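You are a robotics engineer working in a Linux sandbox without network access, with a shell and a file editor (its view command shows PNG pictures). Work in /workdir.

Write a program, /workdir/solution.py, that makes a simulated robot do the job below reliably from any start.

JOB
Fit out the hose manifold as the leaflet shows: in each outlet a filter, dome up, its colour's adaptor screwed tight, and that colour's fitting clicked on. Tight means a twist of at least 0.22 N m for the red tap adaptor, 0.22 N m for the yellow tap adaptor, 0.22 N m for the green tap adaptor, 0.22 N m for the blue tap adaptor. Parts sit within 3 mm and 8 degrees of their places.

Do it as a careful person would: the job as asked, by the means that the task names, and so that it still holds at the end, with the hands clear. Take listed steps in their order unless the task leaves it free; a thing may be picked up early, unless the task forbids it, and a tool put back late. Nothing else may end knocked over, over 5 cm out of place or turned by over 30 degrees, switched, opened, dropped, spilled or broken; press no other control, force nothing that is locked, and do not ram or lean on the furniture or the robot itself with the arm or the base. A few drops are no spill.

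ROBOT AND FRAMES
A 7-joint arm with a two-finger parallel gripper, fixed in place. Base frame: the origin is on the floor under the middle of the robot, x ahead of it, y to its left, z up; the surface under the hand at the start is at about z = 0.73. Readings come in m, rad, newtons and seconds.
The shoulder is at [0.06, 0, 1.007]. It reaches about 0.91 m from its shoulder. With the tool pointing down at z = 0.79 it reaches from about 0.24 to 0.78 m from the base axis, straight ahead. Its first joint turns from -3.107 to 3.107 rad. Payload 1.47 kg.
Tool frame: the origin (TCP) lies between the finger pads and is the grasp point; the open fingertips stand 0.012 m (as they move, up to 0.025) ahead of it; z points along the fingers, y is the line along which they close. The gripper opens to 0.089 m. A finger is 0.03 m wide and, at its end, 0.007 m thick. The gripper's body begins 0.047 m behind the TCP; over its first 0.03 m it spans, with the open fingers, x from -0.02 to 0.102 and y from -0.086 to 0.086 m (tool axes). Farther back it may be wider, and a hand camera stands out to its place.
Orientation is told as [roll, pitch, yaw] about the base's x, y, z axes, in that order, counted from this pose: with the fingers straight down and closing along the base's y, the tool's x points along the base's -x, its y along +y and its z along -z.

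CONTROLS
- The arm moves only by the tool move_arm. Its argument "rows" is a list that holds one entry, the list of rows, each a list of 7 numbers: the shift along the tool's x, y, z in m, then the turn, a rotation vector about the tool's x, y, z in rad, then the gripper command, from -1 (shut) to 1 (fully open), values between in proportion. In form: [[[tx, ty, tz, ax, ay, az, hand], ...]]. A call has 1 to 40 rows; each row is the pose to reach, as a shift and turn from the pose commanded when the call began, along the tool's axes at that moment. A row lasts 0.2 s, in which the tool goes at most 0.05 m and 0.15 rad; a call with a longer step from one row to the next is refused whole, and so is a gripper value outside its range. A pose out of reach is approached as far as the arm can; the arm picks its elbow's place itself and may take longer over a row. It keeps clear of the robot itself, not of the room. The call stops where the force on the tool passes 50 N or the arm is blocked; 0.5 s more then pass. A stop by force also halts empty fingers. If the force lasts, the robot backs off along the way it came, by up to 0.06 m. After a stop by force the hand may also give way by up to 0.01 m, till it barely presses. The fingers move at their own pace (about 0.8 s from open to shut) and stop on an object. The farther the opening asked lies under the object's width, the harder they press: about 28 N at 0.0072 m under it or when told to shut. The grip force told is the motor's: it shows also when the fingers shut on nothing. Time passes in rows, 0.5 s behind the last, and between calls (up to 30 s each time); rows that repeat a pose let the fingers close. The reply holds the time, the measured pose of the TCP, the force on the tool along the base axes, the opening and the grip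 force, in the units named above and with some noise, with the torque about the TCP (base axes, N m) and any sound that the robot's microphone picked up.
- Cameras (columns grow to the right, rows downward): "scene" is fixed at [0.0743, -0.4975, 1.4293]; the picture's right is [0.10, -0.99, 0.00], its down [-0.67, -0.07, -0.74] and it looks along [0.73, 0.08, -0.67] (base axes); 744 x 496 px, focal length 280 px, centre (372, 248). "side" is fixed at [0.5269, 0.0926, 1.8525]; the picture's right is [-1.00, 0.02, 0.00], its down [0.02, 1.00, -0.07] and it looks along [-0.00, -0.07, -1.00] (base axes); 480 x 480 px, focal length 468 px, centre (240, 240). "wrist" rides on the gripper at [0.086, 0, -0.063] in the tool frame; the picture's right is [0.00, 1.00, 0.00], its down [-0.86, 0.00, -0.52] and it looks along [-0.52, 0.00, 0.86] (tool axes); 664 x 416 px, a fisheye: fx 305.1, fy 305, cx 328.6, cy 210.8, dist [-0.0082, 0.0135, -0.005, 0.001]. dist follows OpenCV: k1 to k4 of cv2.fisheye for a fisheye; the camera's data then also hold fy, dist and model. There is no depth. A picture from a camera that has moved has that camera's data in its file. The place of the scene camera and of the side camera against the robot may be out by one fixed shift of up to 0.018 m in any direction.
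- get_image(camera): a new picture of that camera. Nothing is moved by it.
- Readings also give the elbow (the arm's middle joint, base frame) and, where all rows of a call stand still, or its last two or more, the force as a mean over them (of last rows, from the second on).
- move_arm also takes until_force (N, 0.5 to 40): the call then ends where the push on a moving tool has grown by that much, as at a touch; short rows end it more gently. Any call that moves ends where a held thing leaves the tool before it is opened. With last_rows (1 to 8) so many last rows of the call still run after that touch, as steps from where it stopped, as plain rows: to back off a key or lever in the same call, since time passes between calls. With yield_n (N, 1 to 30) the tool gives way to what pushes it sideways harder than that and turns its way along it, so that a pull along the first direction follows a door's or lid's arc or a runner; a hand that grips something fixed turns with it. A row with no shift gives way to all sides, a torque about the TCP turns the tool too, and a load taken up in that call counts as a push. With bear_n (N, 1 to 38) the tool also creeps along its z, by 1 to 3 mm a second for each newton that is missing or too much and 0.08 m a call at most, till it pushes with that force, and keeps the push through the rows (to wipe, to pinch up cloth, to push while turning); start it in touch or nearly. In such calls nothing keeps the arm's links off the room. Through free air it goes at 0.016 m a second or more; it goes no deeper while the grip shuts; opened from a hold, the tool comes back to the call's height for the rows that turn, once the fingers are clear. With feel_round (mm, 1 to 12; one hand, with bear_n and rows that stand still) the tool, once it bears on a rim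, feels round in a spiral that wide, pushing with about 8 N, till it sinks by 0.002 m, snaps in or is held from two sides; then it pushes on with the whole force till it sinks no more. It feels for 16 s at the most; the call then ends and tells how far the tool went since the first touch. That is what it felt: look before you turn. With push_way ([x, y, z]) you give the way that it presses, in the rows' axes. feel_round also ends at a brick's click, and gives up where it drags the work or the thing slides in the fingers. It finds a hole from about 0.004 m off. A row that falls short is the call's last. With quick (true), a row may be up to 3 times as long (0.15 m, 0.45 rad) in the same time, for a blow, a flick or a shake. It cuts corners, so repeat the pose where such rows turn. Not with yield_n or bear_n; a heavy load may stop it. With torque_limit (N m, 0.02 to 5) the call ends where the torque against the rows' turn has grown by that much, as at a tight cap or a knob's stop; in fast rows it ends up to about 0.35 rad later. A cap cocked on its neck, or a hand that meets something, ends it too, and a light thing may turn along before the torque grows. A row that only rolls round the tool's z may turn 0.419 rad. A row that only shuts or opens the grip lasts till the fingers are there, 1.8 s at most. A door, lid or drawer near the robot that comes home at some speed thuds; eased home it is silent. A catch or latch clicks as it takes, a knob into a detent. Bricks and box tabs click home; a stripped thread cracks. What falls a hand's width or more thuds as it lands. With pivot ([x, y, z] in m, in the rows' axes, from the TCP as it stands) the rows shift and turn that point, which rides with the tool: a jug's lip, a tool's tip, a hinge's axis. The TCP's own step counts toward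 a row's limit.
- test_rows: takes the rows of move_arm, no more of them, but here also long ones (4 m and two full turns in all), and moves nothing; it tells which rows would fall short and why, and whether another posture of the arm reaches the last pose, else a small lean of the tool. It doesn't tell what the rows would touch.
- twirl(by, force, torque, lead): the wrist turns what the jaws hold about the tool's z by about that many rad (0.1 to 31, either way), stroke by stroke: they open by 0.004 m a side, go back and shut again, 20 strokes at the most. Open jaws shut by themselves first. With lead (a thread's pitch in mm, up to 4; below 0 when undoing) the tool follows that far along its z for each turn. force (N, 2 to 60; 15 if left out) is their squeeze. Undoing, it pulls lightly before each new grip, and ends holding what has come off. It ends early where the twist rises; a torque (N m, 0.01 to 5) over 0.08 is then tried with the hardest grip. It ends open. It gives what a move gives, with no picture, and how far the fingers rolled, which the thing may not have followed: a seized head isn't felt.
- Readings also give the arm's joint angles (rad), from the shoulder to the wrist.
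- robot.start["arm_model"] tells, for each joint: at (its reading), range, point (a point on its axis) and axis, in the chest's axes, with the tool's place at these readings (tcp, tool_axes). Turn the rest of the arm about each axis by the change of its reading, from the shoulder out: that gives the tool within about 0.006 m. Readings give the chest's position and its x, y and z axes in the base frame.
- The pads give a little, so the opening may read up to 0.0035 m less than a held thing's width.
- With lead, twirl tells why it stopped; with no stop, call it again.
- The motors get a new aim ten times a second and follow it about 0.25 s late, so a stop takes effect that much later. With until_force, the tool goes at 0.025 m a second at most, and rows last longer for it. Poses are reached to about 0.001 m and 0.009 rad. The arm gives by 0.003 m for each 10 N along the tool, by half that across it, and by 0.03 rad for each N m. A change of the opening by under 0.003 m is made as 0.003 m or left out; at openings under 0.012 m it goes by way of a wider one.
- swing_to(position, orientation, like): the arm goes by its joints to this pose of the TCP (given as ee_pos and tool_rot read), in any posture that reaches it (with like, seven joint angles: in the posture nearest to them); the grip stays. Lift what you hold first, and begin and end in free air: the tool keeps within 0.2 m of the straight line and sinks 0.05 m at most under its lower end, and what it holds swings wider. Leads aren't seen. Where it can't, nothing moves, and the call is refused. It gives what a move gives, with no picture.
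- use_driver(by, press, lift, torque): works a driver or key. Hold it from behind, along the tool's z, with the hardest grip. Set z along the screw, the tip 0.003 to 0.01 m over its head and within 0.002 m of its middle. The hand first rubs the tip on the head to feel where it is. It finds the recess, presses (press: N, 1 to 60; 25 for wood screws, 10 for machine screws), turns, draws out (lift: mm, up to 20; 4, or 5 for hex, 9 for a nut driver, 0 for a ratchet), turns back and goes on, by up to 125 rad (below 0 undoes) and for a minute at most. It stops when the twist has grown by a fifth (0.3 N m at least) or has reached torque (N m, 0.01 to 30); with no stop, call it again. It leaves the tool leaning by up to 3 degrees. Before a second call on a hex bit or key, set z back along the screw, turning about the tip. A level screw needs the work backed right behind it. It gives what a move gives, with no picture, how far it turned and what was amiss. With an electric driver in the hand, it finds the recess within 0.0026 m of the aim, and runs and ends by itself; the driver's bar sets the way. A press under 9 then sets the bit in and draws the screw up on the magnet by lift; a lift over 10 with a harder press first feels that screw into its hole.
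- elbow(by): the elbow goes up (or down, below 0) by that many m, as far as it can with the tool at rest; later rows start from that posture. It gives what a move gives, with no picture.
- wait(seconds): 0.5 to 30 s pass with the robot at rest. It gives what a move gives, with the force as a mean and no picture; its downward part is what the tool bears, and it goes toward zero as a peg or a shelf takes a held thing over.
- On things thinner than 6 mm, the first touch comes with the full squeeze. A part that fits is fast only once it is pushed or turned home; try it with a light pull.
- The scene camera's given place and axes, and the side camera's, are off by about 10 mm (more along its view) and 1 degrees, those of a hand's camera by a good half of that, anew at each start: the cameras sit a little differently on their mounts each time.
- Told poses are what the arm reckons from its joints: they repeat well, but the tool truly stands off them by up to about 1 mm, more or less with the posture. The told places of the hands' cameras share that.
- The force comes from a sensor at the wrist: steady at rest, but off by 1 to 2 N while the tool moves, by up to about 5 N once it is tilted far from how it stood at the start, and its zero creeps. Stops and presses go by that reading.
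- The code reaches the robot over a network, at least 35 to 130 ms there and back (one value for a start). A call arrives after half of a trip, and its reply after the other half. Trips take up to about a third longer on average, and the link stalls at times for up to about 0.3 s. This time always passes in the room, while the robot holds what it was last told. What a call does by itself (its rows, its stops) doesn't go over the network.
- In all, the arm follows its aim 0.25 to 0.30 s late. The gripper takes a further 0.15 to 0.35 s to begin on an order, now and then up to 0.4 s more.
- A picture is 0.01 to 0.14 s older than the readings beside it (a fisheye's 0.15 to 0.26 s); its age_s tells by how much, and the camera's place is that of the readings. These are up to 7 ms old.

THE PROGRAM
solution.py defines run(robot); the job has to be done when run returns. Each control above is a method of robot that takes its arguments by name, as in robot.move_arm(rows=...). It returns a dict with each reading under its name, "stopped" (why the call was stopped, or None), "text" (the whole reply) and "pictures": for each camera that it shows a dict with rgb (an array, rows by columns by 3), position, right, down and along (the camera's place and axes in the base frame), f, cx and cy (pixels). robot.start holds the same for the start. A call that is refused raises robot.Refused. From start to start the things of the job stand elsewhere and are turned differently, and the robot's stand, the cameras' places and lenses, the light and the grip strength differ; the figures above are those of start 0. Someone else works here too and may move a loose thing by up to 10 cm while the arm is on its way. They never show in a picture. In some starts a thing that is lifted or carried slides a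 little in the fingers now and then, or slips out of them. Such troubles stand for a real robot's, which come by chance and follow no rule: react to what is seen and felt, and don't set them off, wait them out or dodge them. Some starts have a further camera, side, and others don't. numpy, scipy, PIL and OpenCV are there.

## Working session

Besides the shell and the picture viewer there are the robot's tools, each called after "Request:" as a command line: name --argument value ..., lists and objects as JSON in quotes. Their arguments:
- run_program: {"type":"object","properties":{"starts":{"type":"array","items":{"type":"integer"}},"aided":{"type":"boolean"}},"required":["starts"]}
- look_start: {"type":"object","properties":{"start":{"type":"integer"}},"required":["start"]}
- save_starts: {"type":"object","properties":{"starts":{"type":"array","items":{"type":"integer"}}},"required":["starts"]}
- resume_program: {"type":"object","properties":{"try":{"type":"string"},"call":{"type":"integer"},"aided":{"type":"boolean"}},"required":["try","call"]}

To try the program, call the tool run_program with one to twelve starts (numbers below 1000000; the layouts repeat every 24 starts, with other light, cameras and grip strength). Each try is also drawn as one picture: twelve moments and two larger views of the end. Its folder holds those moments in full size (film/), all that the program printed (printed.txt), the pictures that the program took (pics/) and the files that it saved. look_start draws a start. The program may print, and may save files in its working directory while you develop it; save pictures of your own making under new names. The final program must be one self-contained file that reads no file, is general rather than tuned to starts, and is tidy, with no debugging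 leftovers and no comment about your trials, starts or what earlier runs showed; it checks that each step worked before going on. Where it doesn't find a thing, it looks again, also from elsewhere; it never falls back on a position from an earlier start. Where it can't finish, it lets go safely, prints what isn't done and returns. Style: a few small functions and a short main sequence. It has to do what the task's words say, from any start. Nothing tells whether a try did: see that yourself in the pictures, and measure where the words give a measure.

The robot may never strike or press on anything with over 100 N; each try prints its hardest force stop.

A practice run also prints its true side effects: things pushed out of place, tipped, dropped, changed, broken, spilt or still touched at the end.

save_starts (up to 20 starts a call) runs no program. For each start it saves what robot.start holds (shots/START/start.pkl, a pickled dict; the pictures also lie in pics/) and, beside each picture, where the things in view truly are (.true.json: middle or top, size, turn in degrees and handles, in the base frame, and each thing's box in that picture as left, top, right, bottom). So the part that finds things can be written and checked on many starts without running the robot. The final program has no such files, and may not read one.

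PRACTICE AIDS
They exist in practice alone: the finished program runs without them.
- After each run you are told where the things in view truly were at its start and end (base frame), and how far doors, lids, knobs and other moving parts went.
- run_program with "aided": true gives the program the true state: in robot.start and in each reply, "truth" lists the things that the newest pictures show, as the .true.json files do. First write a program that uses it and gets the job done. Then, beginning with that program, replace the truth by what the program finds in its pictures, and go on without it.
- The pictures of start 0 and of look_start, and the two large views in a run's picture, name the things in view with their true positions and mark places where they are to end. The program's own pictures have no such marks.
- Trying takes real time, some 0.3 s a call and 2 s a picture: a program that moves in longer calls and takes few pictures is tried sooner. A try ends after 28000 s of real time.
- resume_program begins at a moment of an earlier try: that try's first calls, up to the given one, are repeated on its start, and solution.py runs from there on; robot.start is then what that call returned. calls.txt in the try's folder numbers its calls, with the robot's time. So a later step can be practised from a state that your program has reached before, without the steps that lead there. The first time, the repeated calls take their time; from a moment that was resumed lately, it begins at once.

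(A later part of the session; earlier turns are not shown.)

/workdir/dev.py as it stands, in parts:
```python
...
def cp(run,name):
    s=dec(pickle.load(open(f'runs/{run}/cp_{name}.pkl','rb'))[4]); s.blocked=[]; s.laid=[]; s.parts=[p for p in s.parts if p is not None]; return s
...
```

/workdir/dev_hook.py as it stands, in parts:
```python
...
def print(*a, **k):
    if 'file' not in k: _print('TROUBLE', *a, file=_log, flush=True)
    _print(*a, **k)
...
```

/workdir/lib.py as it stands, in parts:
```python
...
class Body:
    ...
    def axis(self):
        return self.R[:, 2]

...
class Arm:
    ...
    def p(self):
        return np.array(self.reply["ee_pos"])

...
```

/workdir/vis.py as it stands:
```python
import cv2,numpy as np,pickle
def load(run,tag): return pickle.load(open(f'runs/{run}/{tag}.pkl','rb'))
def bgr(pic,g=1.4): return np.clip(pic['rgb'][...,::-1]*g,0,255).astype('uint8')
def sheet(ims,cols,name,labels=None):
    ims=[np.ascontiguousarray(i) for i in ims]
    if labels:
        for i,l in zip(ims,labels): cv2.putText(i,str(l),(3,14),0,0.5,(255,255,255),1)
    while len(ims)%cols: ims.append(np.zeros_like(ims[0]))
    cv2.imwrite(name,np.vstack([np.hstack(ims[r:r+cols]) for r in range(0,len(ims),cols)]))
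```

```bash
cd /workdir && cat src/f_fit.py dev_hook.py
```

```text
# ---------------------------------------------------------------- fitting

THREAD_PITCH_MM, THREAD_ANGLE = 1.8, 36.0
TWIST, FINAL_TWIST = 0.3, 0.45
PUSH = 36.0


def stance_over(arm, scene, colour, p):
    """The hand's axes and posture for working at p on that outlet, with the manifold across the picture."""
    manifold, turns = scene.manifold, np.radians(np.arange(-180, 180, 15))
    R = tool_axes(bearing(-manifold.R[:, 1]) + turns)
    q, cost = workable(scene, arm.model, np.tile(p + 0.012 * UP, (len(R), 1)), R, UP, 0.055, rise=0.03)
    best = np.argmin(cost + 0.6 * np.abs(np.sin(turns)) - 0.1 * np.cos(turns))
    if not np.isfinite(cost[best]):
        raise Trouble(f"no room to work on the {colour} outlet")
    return R[best], q[best]


def next_probe(offsets, heights):
    """Where to try next: first all round, then where the heights felt so far funnel down to."""
    if len(offsets) < 5:
        return np.vstack([np.zeros(3), circle(0.001, 0, 4)[0]])[len(offsets)]
    places = grid(np.linspace(-0.003, 0.003, 31), np.linspace(-0.003, 0.003, 31), [0])
    apart = np.linalg.norm(places[:, None] - offsets, axis=2)
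    felt = np.maximum(heights, np.median(heights) - 0.0015)
    misfit = np.std(felt - 0.8 * apart, 1) + 0.05 * np.linalg.norm(places, axis=1)
    return places[np.argmin(misfit + (apart.min(1) < 0.00035))]


def place_in_outlet(arm, scene, colour, slack):
    """Lowers the held part into its outlet, trying round about till it stops less than `slack` short of home."""
    home = scene.manifold.home(arm.held.kind, colour)
    R, q = stance_over(arm, scene, colour, home.carried_by(scene.manifold).p + UP * arm.held.p[2])
    travel(arm, scene, q)
    view = arm.look()
    if sight_held(arm, view):
        raise Trouble(f"the {arm.held} has shifted in the fingers")
    if not track_manifold(scene, [view]):
        raise Trouble("the manifold has moved")
    p = home.carried_by(scene.manifold).p - R @ arm.held.p
    clear = scene.manifold.top(OUTLET_X[colour]) - home.kind.home + 0.003
    offsets, heights = [], []
    for _ in range(14):
        offsets.append(next_probe(offsets, heights))
        heights.append(lower(arm, p + R @ offsets[-1], R, clear))
        if heights[-1] < -0.005:
            raise Trouble("the outlet was not felt")
        if heights[-1] < slack:
            scene.unchecked = home
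            return
        expect_free(arm.move(np.r_[arm.aim.p[:2], p[2] + clear]))
    raise Trouble(f"the {arm.held} would not go into its place")


def check_seat(arm, scene, colour):
    """Looks whether the part last put in sits at its place."""
    home = scene.unchecked
    place = home.carried_by(scene.manifold).p
    stances = [(bearing(-scene.manifold.R[:, 1]) + turn, lean, 0) for lean in (0.35, 0.0) for turn in (0, np.pi, 0.8, -0.8)]
    stances.sort(key=lambda stance: np.cos(stance[0] - bearing(place)) < -0.6)
    views = views_of(arm, scene, place, 0.19, stances, 2, 0.3)
    track_manifold(scene, views)
    seen = home.carried_by(scene.manifold)
    share = refine(seen, views, [0.001] * 3 + [0.02] * 3, reaches=(3, 2, 2), screens=[scene.manifold])
    seen = seen.seen_from(scene.manifold)
    if share < (0.58 if home.kind is FILTER else 0.35) or np.linalg.norm(seen.p - home.p) > 0.003 or seen.axis[2] < 0.99:
        raise Trouble(f"the {seen} is not at its place")


def drop_filter(arm, scene, colour):
    place_in_outlet(arm, scene, colour, slack=0.009)
    let_go(arm, 0.034)


def twirl(arm, angle, torque):
    """Turns the adaptor in or out by up to that angle; tells whether the twist reached the torque, and how far it went."""
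    turned = 0.0
    for by in np.diff(np.linspace(0, angle, 2 + int(abs(angle) / 20))):
        reply = arm.call("twirl", by=by, force=20, torque=torque, lead=np.copysign(THREAD_PITCH_MM, angle))
        turned += abs(reply["fingers rolled"])
        if reply["stopped"]:
            break
    return "torque asked" in str(reply["stopped"]), turned


def screw_adaptor(arm, scene, colour):
    place_in_outlet(arm, scene, colour, slack=0.008)
    arm.held = None
    tight, turned = twirl(arm, THREAD_ANGLE, TWIST)
    if not tight or turned < 10:
        raise Trouble("the adaptor did not run down to its seat")
    if not twirl(arm, 0.4, FINAL_TWIST)[0] and not twirl(arm, 6, TWIST)[0]:
        raise Trouble("the adaptor did not stay tight")
    let_go(arm, 0.056)


def press(arm):
    """Pushes straight down, harder and harder, till there is a snap; then eases off."""
    arm.heard, steps, force = "", [], np.zeros(3)
    while not arm.heard and force[2] < PUSH and len(steps) < 14:
        steps.append(np.r_[np.r_[0.0003 * force[:2], -0.003] @ arm.R, 0, 0, 0])
        expect_free(arm.rows([steps[-1]] * 3))
        force = np.array(arm.reply["mean force"])
    arm.rows(-np.cumsum(steps[::-1], 0))


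def holds_fast(arm):
    """Whether the gripped part resists a light pull."""
    height = arm.p[2]
    arm.rows([[0, 0, -0.003, 0, 0, 0]] * 4)
    pull, given = -arm.reply["mean force"][2], arm.p[2] - height
    arm.rows([[0, 0, 0.003, 0, 0, 0]] * 2)
    return pull > 2 and given < 0.0015


def click_fitting(arm, scene, colour):
    kind = arm.held.kind
    place_in_outlet(arm, scene, colour, slack=0.005)
    grip, R, foot = arm.p, arm.aim.R, arm.held.carried_by(arm.tool).foot
    shoulder, opening = (0.031, 0.0185) if kind is REDUCER else (kind.length, 0.01)
    top = foot + UP * (shoulder + fingertip(opening))
    for _ in range(3):
        let_go(arm, grip_width(kind) + 0.02)
        arm.grip(opening)
        lower(arm, top, R)
        press(arm)
        expect_free(arm.move(grip + HOVER * UP, R, step=0.015))
        arm.grip(grip_width(kind) + 0.02)
        expect_free(arm.move(grip, R, step=0.005, until_force=6))
        close_on(arm, grip_width(kind))
        if holds_fast(arm):
            return let_go(arm, grip_width(kind) + 0.02)
    raise Trouble(f"the {kind.name} would not click on")


def take_out(arm, scene, colour):
    """Takes whatever looks wrong in the outlet back to the table; tells if it feels right after all."""
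    part = scene.unchecked.carried_by(scene.manifold)
    kind, width = part.kind, grip_width(part.kind)
    p = part.foot + UP * (max(kind.tips, RIM_Z + 0.001 - kind.home) + fingertip(width))
    R, q = stance_over(arm, scene, colour, p)
    arm.grip(0.004 if kind is FILTER else width + 0.02)
    travel(arm, scene, q)
    if kind is FILTER:
        dome = lower(arm, part.foot + UP * (kind.length + fingertip(0.004)), R)
        expect_free(arm.move(arm.p + 0.03 * UP))
        if abs(dome) < 0.0015:
            return True
        arm.grip(width + 0.02)
    lower(arm, p + 0.006 * UP * (kind is not FILTER), R)
    if squeeze(arm, width):
        if kind is ADAPTOR:
            twirl(arm, -THREAD_ANGLE, 1.5 * FINAL_TWIST)
        elif kind is not FILTER and holds_fast(arm):
            let_go(arm, width + 0.02)
            return True
        arm.held = part.at([0, 0, fingertip(width) + kind.tips - kind.length / 2], -UP)
    scene.unchecked = None
    recover(arm, scene)
    return False


def fit(arm, scene, kind, colour):
    """Fits one part, unless an earlier attempt turns out to have done so."""
    if scene.unchecked is None or not take_out(arm, scene, colour):
        steady_manifold(arm, scene)
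        fetch(arm, scene, kind, scene.manifold.home(kind, colour).colour)
        insert = drop_filter if kind is FILTER else screw_adaptor if kind is ADAPTOR else click_fitting
        insert(arm, scene, colour)
        check_seat(arm, scene, colour)
    scene.manifold.fitted.append(scene.unchecked)
    scene.unchecked, scene.blocked, scene.laid = None, [], []


def put_right(arm, scene, kind, colour):
    """Gets ready for an attempt by another way; a part that was lost over its outlet may have fallen in."""
    scene.blocked.append(scene.goal)
    home = scene.manifold.home(kind, colour)
    over_outlet = np.linalg.norm((scene.manifold.world(home.p) - arm.p)[:2]) < 0.03
    if over_outlet and arm.held is not None and not arm.gripping:
        scene.unchecked = home
    recover(arm, scene)


# ---------------------------------------------------------------- the job

def persist(task, tries, step, repair, *arguments):
    """Tries the step till it goes through, with the repair after each failure."""
    for attempt in range(tries):
        try:
            if attempt:
                repair(*arguments)
            return step(*arguments)
        except (Trouble, ValueError) as trouble:
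            print(f"{task}: {trouble}")
    raise Trouble(f"{tries} attempts at the {task} failed")


def withdraw(arm):
    """Leaves the hand open and clear above the table."""
    if arm.held is not None and arm.gripping:
        arm.move(arm.p - 0.2 * UP, step=0.005, until_force=3)
    arm.grip(FULL_OPENING if arm.opening > 0.07 else arm.opening + 0.015)
    arm.move(np.r_[0.85 * arm.p[:2], TABLE_Z + 0.3] if arm.p[2] > TABLE_Z + 0.15 else arm.p + 0.12 * UP, until_force=15)


def run(robot):
    arm = Arm(robot)
    to_do = {f"{kind.name} of the {colour} outlet": (kind, colour) for kind, colour in STEPS}
    try:
        scene = persist("survey", 3, survey, withdraw, arm)
        for task, step in list(to_do.items()):
            persist(task, 10, fit, put_right, arm, scene, *step)
            del to_do[task]
        print("All four outlets are fitted out.")
    except Trouble as trouble:
        print(f"Stopped, as {trouble}. Not done: {', '.join(to_do)}.")
    finally:
        withdraw(arm)


# ---- dev only
import pickle as _pk, time as _time, sys as _sys
np.set_printoptions(precision=4, suppress=True, linewidth=160)
_look = Arm.look
_count = [0]
def _logged_look(self):
    v = _look(self)
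    _pk.dump(dict(told=(v.told.p, v.told.R), tool=(v.tool.p, v.tool.R), opening=v.opening, mount=v.mount.copy(), balance=v.balance.copy(), q=self.q,
                  jpg=cv2.imencode('.png', v.rgb)[1], focal=v.focal, centre=v.centre, bend=v.bend, t=self.reply['t'], truth=self.reply.get('truth')), open(f'view{_count[0]:03d}.pkl', 'wb'))
    v.index = _count[0]
    _count[0] += 1
    return v
Arm.look = _logged_look

_KINDS = {k.name: k for k in (FILTER, ADAPTOR, COUPLER, REDUCER, END_STOP)}
def _enc(o):
    if isinstance(o, Kind): return ('kind', o.name)
    if isinstance(o, (Body, Scene)): return ('obj', type(o).__name__, {k: _enc(v) for k, v in o.__dict__.items()})
    if isinstance(o, list): return ('list', [_enc(x) for x in o])
    return ('raw', o)
def _dec(e):
    if e[0] == 'kind': return _KINDS[e[1]]
    if e[0] == 'list': return [_dec(x) for x in e[1]]
    if e[0] == 'raw': return e[1]
    o = object.__new__(globals()[e[1]]); o.__dict__.update({k: _dec(v) for k, v in e[2].items()}); return o
_calls = [0]
_call = Arm.call
_log = open('log.txt', 'w')
def log(*a): print(*a, file=_log, flush=True)
def _logged_call(self, control, aim=None, **a):
    try: r = _call(self, control, aim, **a)
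    except Trouble as t:
        log('REFUSED', control, str(t)[:100]); raise
    _calls[0] += 1
    if control != 'wait':
        extra = {k: v for k, v in a.items() if k not in ('rows', 'position', 'orientation', 'like')}
        log(_calls[0] + _count[0], control, len(a['rows'][0]) if 'rows' in a else '', extra or '', 't', r['t'], np.array(r['ee_pos']), 'w', r['gripper_width'], 'F', np.array(r['ft_force']).round(1), 'g', r['finger_force'], (r['stopped'] or '')[:60], r.get('heard', ''))
    return r
Arm.call = _logged_call
def checkpoint(name, arm, scene):
    _pk.dump((arm.mount, arm.balance, arm.asked, _enc(arm.held), _enc(scene)), open(f'cp_{name}.pkl', 'wb'))
    log('CHECKPOINT', name, 'call', _calls[0] + _count[0])
def restore(arm, path):
    m, b, arm.asked, h, s = _pk.load(open(path, 'rb')); arm.mount[:] = m; arm.balance[:] = b; arm.held = _dec(h)
    s = _dec(s); s.__dict__.setdefault('unchecked', None); s.laid = []; s.goal = arm.tool; s.blocked = [b for b in s.__dict__.get('blocked', []) if isinstance(b, Body)]; return s

def _wrap(name, after=None, before=None):
    f = globals()[name]
    def g(*a, **k):
        caller = _sys._getframe(1).f_code.co_name
        pre = before(*a) if before else None
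        r = f(*a, **k)
        if after: after(r, a, caller, pre)
        return r
    globals()[name] = g
_print = print
def print(*a, **k):
    if 'file' not in k: _print('TROUBLE', *a, file=_log, flush=True)
    _print(*a, **k)
_wrap('persist', before=lambda task, tries, step, repair, *a: checkpoint(len(a[1].manifold.fitted), a[0], a[1]) if len(a) > 1 else None)
_wrap('recognise', lambda r, a, c, _: c == 'inspect' and log('inspect' if r[0] >= 0.5 else 'nothing', r[1], round(r[0], 2), r[1].p, r[1].axis, a[1][0].index))
_wrap('refine', lambda r, a, c, p: c in ('pick', 'check_seat') and log('pick' if c == 'pick' else 'seat', a[0], (a[0].p - p) * 1000, a[0].axis, round(r, 2), a[1][0].index if a[1] else None), lambda b, *a: b.p.copy())
_wrap('sight_held', lambda r, a, c, h: a[0].held.kind is not FILTER and log('held', h, h.p, h.axis, (a[0].held.p - h.p) * 1000, round(angle_between(a[0].held.axis, h.axis), 2), a[1].index), lambda arm, v: arm.held)
_wrap('lower', lambda r, a, c, _: log({'put_down': 'put', 'place_in_outlet': 'short', 'click_fitting': 'top'}.get(c, 'lower ' + c), a[0].held.kind.name if a[0].held else '', round(r * 1000, 1)))
_wrap('holds_fast', lambda r, a, c, _: log('pull', r))
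_wrap('twirl', lambda r, a, c, _: log('twirl', a[1:], r))
_wrap('plan_move', lambda r, a, c, _: log('relay', a[2], a[2].p, a[2].axis, *(('w', round(r[0].width, 3), 'tool z', r[0].R[:, 2], '->', r[1].part.p, r[1].part.axis, r[1].R[:, 2]) if r else ('NONE',))))
_wrap('plan_slide', lambda r, a, c, _: r[0] is not None and log('slide', a[0].manifold.p, round(bearing(a[0].manifold.R[:, 0]), 2), r[0].p, round(bearing(r[0].R[:, 0]), 2), [str(p) for p in r[1]]))
_wrap('find_parts', lambda r, a, c, _: log('parts', [f'{p} {p.p[0]:.2f} {p.p[1]:.2f}' for p in r]))
```

```bash
cd /workdir && cat src/c_vision.py
```

```text
# ---------------------------------------------------------------- pictures

# hue from, hue to (degrees) and least saturation, once the board is balanced to its own colour
HUES = {"red": (-25, 14, 0.33), "yellow": (37, 65, 0.56), "green": (80, 170, 0.22), "blue": (190, 255, 0.33)}
BOARD_RGB = np.array([1.0, 0.8, 0.57])


class View:
    """A picture of the hand camera. All share its mount (a shift and turn off the told place) and colour balance."""

    def __init__(self, picture, mount, balance, tool, opening):
        self.mount, self.balance, self.tool, self.opening = mount, balance, tool, opening
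        self.told = Body(picture["position"], rot(rotvec(np.c_[picture["right"], picture["down"], picture["along"]])))
        self.focal = np.array([picture["f"], picture["fy"]])
        self.centre = np.array([picture["cx"], picture["cy"]]) - 0.5
        self.bend = np.r_[np.asarray(picture["dist"])[::-1], 1.0]
        self.rgb = picture["rgb"]
        self.size = np.array(self.rgb.shape[1::-1])

    @property
    def eye(self):
        return Body(self.told.world(self.mount[:3]), self.told.R @ rot(self.mount[3:]))

    def project(self, points):
        x = self.eye.local(points)
        off_axis = np.arctan2(np.hypot(x[..., 0], x[..., 1]), x[..., 2])[..., None]
        return unit(x[..., :2]) * off_axis * np.polyval(self.bend, off_axis ** 2) * self.focal + self.centre

    def rays(self, pixels):
        x = (pixels - self.centre) / self.focal
        off_axis = bent = np.linalg.norm(x, axis=-1, keepdims=True)
        for _ in range(3):
            off_axis = bent / np.polyval(self.bend, off_axis ** 2)
        return np.concatenate([unit(x) * np.sin(off_axis), np.cos(off_axis)], -1) @ self.eye.R.T

    def on_level(self, pixels, z):
        rays = self.rays(pixels)
        return self.eye.p + rays * (z - self.eye.p[2]) / np.minimum(rays[..., 2:], -1e-3)

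    def shows(self, points, margin=0.001):
        """Which points are inside the picture and not behind a finger."""
        pixels = self.project(points)
        seen = np.all((pixels > 6) & (pixels < self.size - [7, 40]), -1)
        seen &= np.linalg.norm((pixels - self.centre) / self.focal, axis=-1) < 1.0
        eye, tip, face = self.tool.local(self.eye.p), fingertip(self.opening), self.opening / 2
        way = self.tool.local(points) - eye + 1e-9
        for low, high in (([-0.015, face, tip - 0.02], [0.015, face + 0.008, tip]),
                          ([-0.015, face, tip - 0.05], [0.015, face + 0.016, tip - 0.015]),
                          ([-0.018, face, -0.1], [0.018, face + 0.045, tip - 0.043])):
            for mirror in (np.ones(3), np.array([1, -1, 1])):
                a, b = ((np.array(low) - margin) * mirror - eye) / way, ((np.array(high) + margin) * mirror - eye) / way
                seen &= np.minimum(a, b).max(-1) > np.minimum(np.maximum(a, b).min(-1), 0.97)
        return seen

    def hsv(self):
        hsv = cv2.cvtColor(cv2.GaussianBlur(self.rgb * self.balance / 255, (0, 0), 0.7), cv2.COLOR_RGB2HSV)
        hsv[..., 0] = (hsv[..., 0] + 60) % 360 - 60
        return hsv

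    def masks(self):
        """For each colour, and for grey and black, which pixels show it."""
        hue, saturation, value = cv2.split(self.hsv())
        masks = {colour: (hue > low) & (hue < high) & (saturation > least) & (value > 0.06)
                 for colour, (low, high, least) in HUES.items()}
        plain = ~masks["green"] & ~masks["blue"] & ~masks["red"]
        around = cv2.medianBlur((200 * value).astype(np.uint8), 81) / 200
        masks["black"] = plain & (saturation < 0.4) & (value < 0.62 * around)
        masks["grey"] = plain & ((saturation < 0.25) | (hue > 80)) & (value > 0.5 * around)
        return {colour: mask.astype(np.float32) for colour, mask in masks.items()}

    def free_of(self, screens):
        """The pixels that show none of these bodies."""
        mask = np.ones(self.rgb.shape[:2], np.float32)
        for hull in (hull for screen in screens for hull in screen.hulls()):
            cv2.fillConvexPoly(mask, cv2.convexHull(np.round(self.project(hull)).astype(np.int32)), 0)
        return mask

    def edges(self, pixels, normals, reach):
        """How far along each normal the best edge lies, and how strong it is."""
        image = cv2.GaussianBlur(self.rgb.astype(np.float32), (0, 0), 0.6)
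        image = 1.6 * image - image.mean(2, keepdims=True)
        t = np.arange(-reach - 1, reach + 1.1, 0.5)
        lines = pixels[:, None] + normals[:, None] * t[:, None]
        across = (normals[:, ::-1] * [-1, 1])[:, None]
        profiles = sum(sample(image, lines + k * across, cv2.INTER_CUBIC) for k in (-1, 0, 1)) / 3
        slope, t = np.linalg.norm(profiles[:, 2:] - profiles[:, :-2], axis=2), t[2:-2]
        before, here, after = slope[:, :-2], slope[:, 1:-1], slope[:, 2:]
        peaks = here * (here >= before) * (here >= after)
        best = np.arange(len(pixels)), np.argmax(peaks * np.exp(-0.75 * (t / reach) ** 2), 1)
        finer = (before - after)[best] / np.minimum((before - 2 * here + after)[best], -1e-6)
        return t[best[1]] + 0.25 * np.clip(finer, -2, 2), peaks[best]


def sample(image, pixels, method=cv2.INTER_LINEAR):
    """The image's values at a two-dimensional array of pixels."""
    return cv2.remap(image, pixels.astype(np.float32), None, method)


def blobs(mask, least):
    """Middles and areas of the mask's patches."""
    _, _, stats, middles = cv2.connectedComponentsWithStats(mask.astype(np.uint8))
    areas = stats[1:, cv2.CC_STAT_AREA]
    return middles[1:][areas >= least], areas[areas >= least]


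def edge_terms(body, view, reach, screens):
    """Per outline point: how its pixel follows the body's pose, its edge's offset and strength."""
    eye = view.eye.p
    points, tangents = body.outline(body.local(eye))
    points, tangents = body.world(points), tangents @ body.R.T
    seen = view.shows(points)
    for screen in screens:
        seen &= ~screen.hides(screen.local(points), screen.local(eye))
    if not seen.any():
        return np.zeros((0, 6)), np.zeros(0), np.zeros(0)
    points, tangents = points[seen], tangents[seen]
    pixels = view.project(points)
    normals = unit(view.project(points + 1e-5 * tangents) - pixels)[:, ::-1] * [-1, 1]
    slopes = np.stack([np.sum((view.project(points + 1e-5 * e) - pixels) * normals, 1) for e in np.eye(3)], 1) * 1e5
    return np.hstack([slopes, np.cross(points - body.p, slopes)]), *view.edges(pixels, normals, reach)


def refine(body, views, spread, axes=np.eye(3), reaches=(5, 3, 2, 2), screens=()):
    """Moves the body's outline onto the pictures' edges; tells what share of it then lies on one.

    The spread says how far the pose may be off, as shifts and turns along the given axes.
    """
    basis = np.kron(np.eye(2), axes) * spread
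    moved = np.zeros(6)
    for reach in reaches:
        J, offsets, strengths = joined([edge_terms(body, view, reach, screens) for view in views])
        if len(offsets) < 20:
            return 0.0
        J, change = J @ basis, np.zeros(6)
        for scale in (reach, reach / 2, reach / 4, reach / 5):
            weights = np.minimum(strengths / 15, 1) ** 2 / (1 + ((offsets - J @ change) / scale) ** 2) / scale
            change = np.linalg.solve(J.T * weights @ J + 8 * np.eye(6), J.T * weights @ offsets - 8 * moved)
        moved += change
        body.p, body.R = body.p + (basis @ change)[:3], rot((basis @ change)[3:]) @ body.R
    return np.mean((np.abs(offsets - J @ change) < 0.9) & (strengths > 3))


def top_view(views, values, z, xs, ys, screens=()):
    """Per-pixel values of several pictures, averaged on a level grid; NaN where none shows it."""
    points = grid(xs, ys, [z]).reshape(len(xs), len(ys), 3)
    total, weight = 0.0, 0.0
    for view in views:
        pixels = view.project(points)
        share = view.shows(points, 0.006) * sample(view.free_of(screens), pixels) * unit(view.eye.p - points)[..., 2] ** 8
        value = sample(values(view), pixels).reshape(*share.shape, -1)
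        total, weight = total + share[..., None] * value, weight + share[..., None]
    return np.squeeze(total / np.where(weight > 0, weight, np.nan))


# ---------------------------------------------------------------- finding the board and the manifold

def find_board(views, z):
    """The rectangle whose inside is yellower than the table round it."""
    cell = 0.005
    xs, ys = np.arange(0.2, 1.05, cell), np.arange(-0.75, 0.85, cell)
    hue = top_view(views, lambda view: view.hsv()[..., 0], z, xs, ys)
    hue = np.nan_to_num(np.clip(hue - np.nanmedian(hue), -7, 7)).astype(np.float32)
    offsets = np.arange(-90, 91) * cell
    best = None
    for yaw in np.radians(np.arange(0, 180, 1.5)):
        inset = Board(np.zeros(3), yawed(yaw)).inset(grid(offsets, offsets, [0])).reshape(len(offsets), -1)
        inner, outer = (inset > 0) & (inset < 0.03), (inset < 0) & (inset > -0.03)
        contrast = cv2.filter2D(hue, -1, inner / inner.sum() - outer / outer.sum(), borderType=cv2.BORDER_CONSTANT)
        _, score, _, (j, i) = cv2.minMaxLoc(contrast)
        if best is None or score > best[0]:
            best = score, Board([xs[i], ys[j], z], yawed(yaw))
    if best[0] < 2:
        return None
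    refine(best[1], views, [0.01, 0.01, 1e-6, 1e-6, 1e-6, 0.02], reaches=(5, 3, 2))
    return best[1]


def balance_colours(views, board):
    points = board.world(grid(np.linspace(-0.36, 0.36, 40), np.linspace(-0.13, 0.13, 15), [0]))
    colours = [sample(view.rgb, view.project(points)[None])[0][view.shows(points, 0.006)] for view in views]
    gains = BOARD_RGB / np.median(np.vstack(colours), 0)
    views[0].balance[:] = gains / gains.mean()


def find_table_ends(views, board):
    """The y at which the table's wood ends on either side of the board; a wall may stand there."""
    ends = []
    for side in (-1, 1):
        ys = board.p[1] + side * (BOARD_SIZE[0] / 2 + np.arange(0.04, 0.3, 0.005))
        saturation = top_view(views, lambda view: view.hsv()[..., 1], TABLE_Z, board.p[0] + np.linspace(-0.15, 0.15, 31), ys)
        profile = np.median(np.nan_to_num(saturation), 0)
        ends.append(ys[np.argmax(np.r_[profile[:-1] < 0.75 * np.median(profile[:12]), True])])
    return ends


def far_side(board):
    """A stand-in for the leaflet that keeps the hand out of all the room behind the board."""
    return Leaflet([board.p[0] + BOARD_SIZE[1] / 2 + 0.03, board.p[1], TABLE_Z], rot([0, LEAFLET_LEAN, 0]), BOARD_SIZE[0])


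def find_leaflet(views, board):
    """The foot edge of the white sheet behind the board."""
    xs = board.p[0] + BOARD_SIZE[1] / 2 + np.arange(-0.03, 0.13, 0.003)
    ys = board.p[1] + np.arange(-0.45, 0.45, 0.003)
    saturation, value = np.moveaxis(top_view(views, lambda view: view.hsv()[..., 1:], TABLE_Z, xs, ys), 2, 0)
    white = (saturation < 0.7 * np.nanpercentile(saturation, 80)) & (value > np.nanpercentile(value, 30))
    white &= (board.inset(grid(xs, ys, [TABLE_Z])) < -0.005).reshape(white.shape)
    white = cv2.morphologyEx(white.astype(np.uint8), cv2.MORPH_OPEN, np.ones((2, 9)))
    columns = np.flatnonzero(white.any(0))
    x, y = xs[white.argmax(0)[columns]], ys[columns]
    best = np.zeros(len(x), bool)
    for i in range(0, len(x) - 50, 3):
        on_line = np.abs(x - x[i] - (y - y[i]) * (x[i + 50] - x[i]) / (y[i + 50] - y[i])) < 0.005
        best = max(best, on_line, key=np.sum)
    if best.sum() < 90:
        return far_side(board)
    slope, offset = np.polyfit(y[best], x[best], 1)
    middle, width = (y[best].max() + y[best].min()) / 2, max(np.ptp(y[best]), 2 * LEAFLET_SIZE[1] - np.ptp(y[best]))
    return Leaflet([offset + slope * middle - 0.003, middle, TABLE_Z], yawed(-slope) @ rot([0, LEAFLET_LEAN, 0]), width)


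def manifold_match(manifold, view, masks, shifts=np.zeros((1, 2))):
    """For each shift in pixels, how well the tags and the bar show their colours."""
    brass = np.maximum(masks["yellow"], (view.rgb.min(2) > 110) & (view.rgb[..., 0] > 215))
    patches = [(masks[c], grid(x + np.linspace(-0.014, 0.014, 5), TAG_Y + np.linspace(-0.007, 0.007, 4), [TAG_Z]))
               for c, x in OUTLET_X.items()]
    patches.append((brass, grid(np.add.outer([-0.07, 0, 0.07], [-0.01, 0, 0.01]).ravel(), [-0.013, 0, 0.013], [BAR_TOP])))
    score = 0.0
    for mask, points in patches:
        pixels = view.project(manifold.world(points))
        score = score + sample(mask, pixels + shifts[:, None]).mean(1) / len(patches)
    return score


def find_manifold(views, z):
    """The best pose that a pair of patches gives, taken for two of the colour tags."""
    best = 0.55, None, None
    for view in views:
        masks = view.masks()
        spots = {c: view.on_level(blobs(masks[c], 15)[0], z + TAG_Z) for c in ("red", "green", "blue")}
        for first, second in (("red", "blue"), ("red", "green"), ("green", "blue")):
            apart = OUTLET_X[second] - OUTLET_X[first]
            for a, b in ((a, b) for a in spots[first] for b in spots[second]):
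                if abs(np.linalg.norm(b - a) / apart - 1) < 0.12:
                    R = yawed(np.arctan2(*(b - a)[1::-1]))
                    manifold = Manifold((a + b) / 2 - R @ [OUTLET_X[first] + apart / 2, TAG_Y, TAG_Z], R)
                    score = manifold_match(manifold, view, masks)[0]
                    if score > best[0]:
                        best = score, manifold, view
    _, manifold, view = best
    if manifold is not None:
        refine(manifold, [view], [0.01, 0.01, 0.005, 0.03, 0.05, 0.05], manifold.R)
    return manifold


def sight_manifold(manifold, view):
    """The manifold as this one picture shows it, up to some centimetres from its supposed place."""
    shifts = grid(np.arange(-44, 45, 2), np.arange(-44, 45, 2))
    score = manifold_match(manifold, view, view.masks(), shifts)
    middle = manifold.world(UP * TAG_Z)
    shift = shifts[score > score.max() - 0.02].mean(0)
    seen = Manifold(manifold.p + view.on_level(view.project(middle) + shift, middle[2]) - middle, manifold.R, manifold.fitted)
    share = refine(seen, [view], [0.01, 0.01, 0.01, 0.05, 0.05, 0.05], reaches=(9, 6, 4, 3, 2, 2))
    return seen if share > 0.55 else None


def solve_mount(sightings, z):
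    """Sets the camera's mount so that the pictures agree on one manifold (at height z, if it is level)."""
    marks = np.vstack([grid(list(OUTLET_X.values()), [0], [SEAT_Z, RIM_Z]),
                       grid(list(OUTLET_X.values()), [TAG_Y - 0.009, TAG_Y + 0.009], [TAG_Z])])
    pixels = [view.project(seen.world(marks)) for view, seen in sightings]
    shown = [view.shows(seen.world(marks)) for view, seen in sightings]
    mount, first = sightings[0][0].mount, sightings[0][1]

    def posed(x):
        return Manifold(first.p + x[6:9], rot(x[9:]) @ first.R)

    def misfit(x, level):
        mount[:] = x[:6]
        points = posed(x).world(marks)
        errors = [(view.project(points) - seen)[used].ravel() for (view, _), seen, used in zip(sightings, pixels, shown)]
        return np.concatenate(errors + [x[:6] * 30, np.full(20, level * 2000 * (posed(x).p[2] - z))])

    x, level = np.r_[mount, np.zeros(6)], False
    for _ in range(2):
        x = least_squares(misfit, x, loss="soft_l1", f_scale=0.4, x_scale=1e-3, args=(level,)).x
        level = angle_between(posed(x).axis, UP) < 0.02
    return posed(x), np.sqrt(np.mean(misfit(x, False) ** 2))


# ---------------------------------------------------------------- finding the parts

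def silhouette(part, view, corner, size):
    """A window of the picture as the part would fill it: 1 for its colour and 2 for grey."""
    window = np.zeros((size, size), np.uint8)
    level = (part.local(view.eye.p) - part.base)[2]
    ring = circle(1.0, 0.0, 16)[0]
    sections = sorted(part.kind.sections, key=lambda s: -max(s[0] - level, level - s[1]))
    points = np.array([[ring * s[2] + UP * s[0], ring * s[3] + UP * s[1]] for s in sections]).reshape(-1, 32, 3)
    for pixels, section in zip(view.project(part.world(points + part.base)) - corner, sections):
        cv2.fillConvexPoly(window, cv2.convexHull(np.round(pixels * 8).astype(np.int32)), 1 + section[4], shift=3)
    return window


class Patch:
    """The colours that a picture shows round a place, to be matched with parts."""

    def __init__(self, view, colour, place, play, screens=()):
        self.view = view
        scale = view.focal[0] / np.linalg.norm(place - view.eye.p)
        self.size, self.play = int(0.08 * scale), int(play * scale)
        self.rim = np.ones((2 * max(1, round(0.0025 * scale)) + 1,) * 2, np.uint8)
        self.corner = np.round(view.project(place) - self.size / 2)
        span = np.arange(-self.play, self.size + self.play)
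        pixels = self.corner + np.stack(np.meshgrid(span, span), -1)
        known = view.shows(view.eye.p + view.rays(pixels) * view.focal[0] / scale, 0.002)
        known = known * sample(view.free_of(screens), pixels)
        masks = view.masks()
        self.grey = sample(masks["grey"], pixels) * known
        self.colour = sample(masks[colour], pixels) * known
        self.known = known

    def match(self, part):
        """How well the part fits at its best shift (1 is perfect), and its middle's pixel then."""
        window = silhouette(part, self.view, self.corner, self.size)
        solid = np.minimum(window, 1)
        rim = (cv2.dilate(solid, self.rim) - solid).astype(np.float32)
        own = (window == 1).astype(np.float32)
        band = solid - own
        gain = cv2.matchTemplate(self.colour, own - band - rim, cv2.TM_CCORR)
        if band.any():
            gain += cv2.matchTemplate(self.grey, band, cv2.TM_CCORR)
        shown = cv2.matchTemplate(self.known, own + band, cv2.TM_CCORR)
        _, score, _, shift = cv2.minMaxLoc(gain / np.maximum(shown, 0.8 * solid.sum()))
        return score, self.view.project(part.p) + shift - self.play


def meeting_point(views, pixels, z):
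    """Where the rays through these pixels meet, leaning to the level z where they say little."""
    A, b = 0.01 * np.outer(UP, UP), 0.01 * UP * z
    for view, pixel in zip(views, pixels):
        ray = view.rays(pixel)
        across = np.eye(3) - np.outer(ray, ray)
        A, b = A + across, b + across @ view.eye.p
    return np.linalg.solve(A, b)


def trial_axes():
    rings = [circle(np.sin(tilt), np.cos(tilt), count)[0] for tilt, count in
             ((0.0, 1), (0.45, 6), (0.95, 12), (np.pi / 2, 20), (2.05, 14), (np.pi, 1))]
    return np.vstack(rings)


def likeness(part, views, screens):
    return np.mean([Patch(view, part.colour, part.p, 0.002, screens).match(part)[0] for view in views])


def recognise(scene, views, colour, place, tries):
    """The part of that colour near the place, with how well it matches the pictures and rests on the ground."""
    screens = [scene.manifold, scene.leaflet]

    def rated(part, spread, bonus=0.0):
        share = refine(part, views, spread, reaches=(4, 3, 2, 2))
        return (likeness(part, views, screens) + share) / 2 - 20 * scene.gap(part) + bonus, part

    patches = [Patch(view, colour, place, 0.018, screens) for view in views]
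    kinds = [FILTER] if colour == "black" else [ADAPTOR, FITTING[colour]]
    trials = []
    for part in (Part(kind, colour, place, axis) for kind in kinds for axis in trial_axes()):
        scores, pixels = zip(*(patch.match(part) for patch in patches))
        part.p = meeting_point(views, pixels, scene.floor(place) + part.depth(part.axis))
        trials.append((np.mean(scores) - 8 * scene.gap(part), part))
    chosen = []
    for _, part in sorted(trials, key=lambda trial: -trial[0]):
        if len(chosen) < tries and not any(c.kind is part.kind and c.axis @ part.axis > 0.94 for c in chosen):
            chosen.append(part)
    results = sorted((rated(part, [0.005] * 3 + [0.25] * 3) for part in chosen), key=lambda result: -result[0])
    best = results[0][1]
    results += [rated(best.at(best.p, way * best.axis), [0.005] * 3 + [0.25] * 3) for way in (1, -1)]
    for part in [part for _, part in results if part.axis[2] > 0.9][:2]:
        standing = part.at([*part.p[:2], scene.floor(part.p) - part.base[2]], UP)
        results.append(rated(standing, [0.005, 0.005] + [1e-6] * 4, bonus=0.06))
    return max(results, key=lambda result: result[0])


def colour_spots(views, xs, ys, z, screens):
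    """Colour and place of each patch on the table that could be a part."""
    names = (*COLOURS, "black")
    maps = top_view(views, lambda view: np.dstack([*map(view.masks().get, names)]), z, xs, ys, screens)
    cell = xs[1] - xs[0]
    spots = []
    for k, colour in enumerate(names):
        mask = cv2.morphologyEx((maps[..., k] > 0.35).astype(np.uint8), cv2.MORPH_CLOSE, np.ones((5, 5)))
        for (j, i), area in zip(*blobs(mask, 1e-4 / cell ** 2)):
            if area * cell ** 2 < 0.005:
                spots.append((colour, np.array([xs[0] + i * cell, ys[0] + j * cell, z])))
    return spots
```

```bash
cd /workdir && cat dev.py ed.py lg.sh && ls && ls runs | tail -30 && ls shots | head -40
```

```text
from lib import *
import pickle,glob,json,time,re
from vis import sheet
np.set_printoptions(precision=4, suppress=True, linewidth=160)
def load_views(run,mount=None,only=None):
    out=[]; bal=np.ones(3,'float32')
    for f in sorted(glob.glob(f'runs/{run}/view*.pkl')):
        if only is not None and int(f[-7:-4]) not in only: continue
        d=pickle.load(open(f,'rb')); p,R=d['told']
        pic=dict(position=p,right=R[:,0],down=R[:,1],along=R[:,2],f=d['focal'][0],fy=d['focal'][1],cx=d['centre'][0]+.5,cy=d['centre'][1]+.5,dist=d['bend'][:4][::-1],rgb=cv2.imdecode(d['jpg'],1))
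        v=View(pic,d['mount'] if mount is None else mount,d.get('balance',bal),Body(*d['tool']),d['opening']); v.d=d; out.append(v)
    return out
def truth(s):
    th={}
    for f in glob.glob(f'shots/{s}/pics/*.true.json'):
        for t in json.load(open(f))['things']: th[(t['name'],tuple(t['centre']))]=t
    return list(th.values())
def draw(v,bodies=(),k=2,g=1.4,crop=None):
    im=cv2.resize(np.clip(v.rgb[...,::-1]*float(g),0,255).astype('uint8'),None,fx=k,fy=k,interpolation=cv2.INTER_CUBIC)
    for b in bodies:
        P=b.world(b.outline(b.local(v.eye.p))[0]); P=P[v.shows(P)]
        for u in v.project(P): cv2.circle(im,tuple(np.round((u+.5)*k-.5).astype(int)),1 if k>1.6 else 0,(255,0,255),-1)
    if crop is not None:
        c=(v.project(crop[0])+.5)*k; im=cv2.getRectSubPix(im,(crop[1],crop[1]),(float(c[0]),float(c[1])))
    return im
_KINDS = {k.name: k for k in (FILTER, ADAPTOR, COUPLER, REDUCER, END_STOP)}
def dec(e):
    if e[0] == 'kind': return _KINDS[e[1]]
    if e[0] == 'list': return [dec(x) for x in e[1]]
    if e[0] == 'raw': return e[1]
    o = object.__new__(globals()[e[1]]); o.__dict__.update({k: dec(v) for k, v in e[2].items()}); return o
def cp(run,name):
    s=dec(pickle.load(open(f'runs/{run}/cp_{name}.pkl','rb'))[4]); s.blocked=[]; s.laid=[]; s.parts=[p for p in s.parts if p is not None]; return s
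def model(s): return Kinematics(pickle.load(open(f'shots/{s}/start.pkl','rb')))
def sub(f,a,b,n=1):
    s=open(f).read(); assert a in s,(f,a); open(f,'w').write(s.replace(a,b) if n==0 else s.replace(a,b,n))
def between(f,a,b,new):
    s=open(f).read(); i=s.index(a); j=s.index(b,i) if b else len(s); open(f,'w').write(s[:i]+new+s[j:])
def add(f,new): open(f,'a').write(new)
A,B,C,D,E,F='src/a_shapes.py','src/b_arm.py','src/c_vision.py','src/d_plan.py','src/e_job.py','src/f_fit.py'
#!/bin/bash
grep -vE "^[0-9]+ (move_arm|swing_to|twirl)" runs/$1/log.txt | cut -c1-${2:-170}
base.py
build.sh
dev.py
dev_hook.py
e.py
ed.py
exp1.py
exp10.py
exp11.py
exp12.py
exp13.py
exp2.py
exp3.py
exp4.py
exp5.py
exp6.py
exp7.py
exp8.py
exp9.py
fit1.py
fit2.py
fit3.py
geo.py
lg.sh
lib.py
lib_028.py
lib_old.py
m0.npy
pics
runs
shots
solution.py
src
src_028
start0
t1.py
t10.py
t11.py
t12.py
t13.py
t14.py
t15.py
t16.py
t17.py
t18.py
t19.py
t2.py
t20.py
t21.py
t22.py
t23.py
t24.py
t3.py
t4.py
t5.py
t6.py
t7.py
t8.py
t9.py
v
vis.py
023_start9
024_start15
025_start10
026_start7
027_start12
028_start16
028_start17
028_start18
028_start19
028_start23
028_start25
028_start26
028_start29
028_start31
028_start33
028_start34
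028_start39
029_start12
030_start24
030_start27
030_start28
030_start30
030_start32
030_start35
030_start36
030_start37
030_start38
030_start45
030_start46
030_start58
0
1
10
11
12
13
14
15
16
17
18
19
2
20
21
22
23
3
4
5
6
7
8
9
```

```bash
cd /workdir && cat > t25.py <<'E'
from dev import *
import collections
c=collections.Counter()
for d in sorted(glob.glob('runs/028_*')+glob.glob('runs/030_*')):
    s=cp(d[5:],'0')
    print(d[5:], 'ends',np.round(s.ends-s.board.p[1],2),'man z',round(s.manifold.p[2],3),round(s.manifold.axis[2],3), ' '.join(f"{p.kind.name[:2]}{p.axis[2]:+.1f}" for p in s.parts))
E
python3 t25.py
```

```text
028_start16 ends [-0.62  0.63] man z 0.742 1.0 en+1.0 ad-0.0 ad-0.0 ad+0.0 ad-0.0 fi+1.0 fi+1.0 co-0.1 co-0.0 fi+1.0 fi+1.0 ad+1.0
028_start17 ends [-0.54  0.69] man z 0.742 1.0 en+1.0 ad-0.0 ad-0.0 co-0.0 ad+0.0 co-0.1 fi+1.0 fi+1.0 ad+0.0 fi+1.0 fi+1.0 ad+1.0
028_start18 ends [-0.64  0.62] man z 0.742 1.0 en+1.0 ad-0.0 ad-0.0 co-0.1 ad-0.0 ad+0.0 co-0.1 fi+1.0 fi+1.0 fi+1.0 fi+1.0 ad+1.0 fi-1.0
028_start19 ends [-0.62  0.64] man z 0.742 1.0 en+1.0 ad-0.0 ad+0.0 fi+1.0 co-0.0 ad-0.0 fi+1.0 ad-0.0 fi+1.0 fi+1.0 ad+1.0 ad+1.0
028_start23 ends [-0.63  0.63] man z 0.742 1.0 en+1.0 ad+0.0 ad+0.0 ad-0.0 ad-0.0 co-0.1 fi+1.0 co-0.0 fi+1.0 fi+1.0 fi+1.0 ad+1.0
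028_start25 ends [-0.63  0.63] man z 0.742 1.0 en+1.0 ad+0.0 ad-0.0 ad-0.0 co-0.0 ad-0.0 co-0.1 fi+1.0 fi+1.0 fi+1.0 fi+1.0 ad-0.0
028_start26 ends [-0.61  0.65] man z 0.742 1.0 en+1.0 ad-0.0 fi+1.0 ad-0.0 re+0.0 co-0.1 fi+1.0 co-0.1 ad-0.0 fi+1.0 fi+1.0 ad+1.0
028_start29 ends [-0.63  0.63] man z 0.741 0.997 en+1.0 ad-0.0 ad-0.0 ad-0.0 co-0.1 ad+0.0 re+0.0 co-0.1 fi+1.0 fi+1.0 fi+1.0 fi+1.0
028_start31 ends [-0.62  0.64] man z 0.742 1.0 en+1.0 ad-0.0 ad-0.0 fi+1.0 fi+1.0 ad-0.0 co-0.0 co-0.1 fi+1.0 fi+1.0 re+0.0 ad+1.0
028_start33 ends [-0.62  0.64] man z 0.742 1.0 en+1.0 ad+0.0 ad-0.0 ad-0.0 ad-0.0 co-0.1 co-0.1 fi+1.0 fi+1.0 re-0.0 fi+1.0 fi+1.0
028_start34 ends [-0.62  0.64] man z 0.742 1.0 en+1.0 ad-0.0 ad-0.0 fi+1.0 ad-0.0 fi+1.0 ad-0.0 co-0.0 co-0.1 re+0.1 fi+1.0 fi+1.0
028_start39 ends [-0.65  0.62] man z 0.742 1.0 en+1.0 ad-0.0 ad-0.0 co-0.1 ad+0.0 co-0.1 ad+0.0 re+0.0 fi+1.0 fi+1.0 fi+1.0 fi+1.0
030_start24 ends [-0.62  0.65] man z 0.742 1.0 en+1.0 ad+0.0 ad-0.0 fi+1.0 ad+0.0 fi+1.0 co-0.0 ad+1.0 co-0.1 fi+1.0 fi+1.0 ad+1.0
030_start27 ends [-0.65  0.62] man z 0.742 1.0 en+1.0 ad-0.0 ad+0.0 fi+1.0 co-0.0 fi+1.0 ad-0.0 co-0.1 ad-0.0 fi+1.0 fi+1.0 ad+1.0
030_start28 ends [-0.6   0.66] man z 0.742 1.0 en+1.0 ad-0.0 ad-0.0 co-0.0 ad-0.0 ad-0.0 co-0.0 fi+1.0 fi+1.0 fi+1.0 fi+1.0 ad+1.0
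030_start30 ends [-0.6   0.66] man z 0.742 1.0 en+1.0 ad-0.1 fi+1.0 ad+0.0 ad-0.0 fi+1.0 co-0.1 ad-0.0 fi+1.0 co+0.0 fi+1.0 ad+1.0
030_start32 ends [-0.69  0.52] man z 0.742 1.0 en+1.0 ad+0.0 fi+1.0 ad-0.0 co-0.1 ad-0.0 ad+0.0 co-0.1 fi+1.0 fi+1.0 fi+1.0 ad+1.0
030_start35 ends [-0.63  0.63] man z 0.742 1.0 en+1.0 ad-0.0 ad-0.0 co-0.1 fi+1.0 ad-0.1 fi+1.0 ad-0.0 co-0.0 re+0.0 fi+1.0 fi+1.0
030_start36 ends [-0.63  0.63] man z 0.742 1.0 en+1.0 ad-0.0 ad-0.0 fi+1.0 ad+0.0 co-0.1 co-0.0 ad+0.0 fi+1.0 re-0.0 fi-0.2
030_start37 ends [-0.59  0.67] man z 0.742 1.0 en+1.0 ad+0.0 ad-0.0 ad-0.0 ad+0.0 fi+1.0 fi+1.0 co-0.1 fi+1.0 fi+1.0 ad+0.1 ad+1.0
030_start38 ends [-0.63  0.63] man z 0.742 1.0 en+1.0 ad-0.5 ad+0.0 ad-0.0 fi+1.0 fi+1.0 ad-0.0 co-0.1 co-0.0 fi+1.0 fi+1.0 ad+1.0
030_start45 ends [-0.67  0.58] man z 0.742 1.0 en+1.0 ad-0.0 ad-0.0 ad-0.0 ad+1.0 co-0.1 fi+1.0 re+0.0 co-0.1 fi+1.0 fi+1.0 fi+1.0
030_start46 ends [-0.62  0.64] man z 0.742 1.0 en+1.0 ad-0.0 fi+1.0 ad-0.0 ad+0.1 co-0.0 ad+0.0 co-0.2 fi+1.0 fi+1.0 ad+1.0 fi+1.0
030_start58 ends [-0.62  0.64] man z 0.742 1.0 en+1.0 ad-0.0 ad-0.0 fi+1.0 co-0.1 co-0.1 fi+1.0 ad-0.0 fi+1.0 re+0.1 fi+1.0 ad+1.0
```

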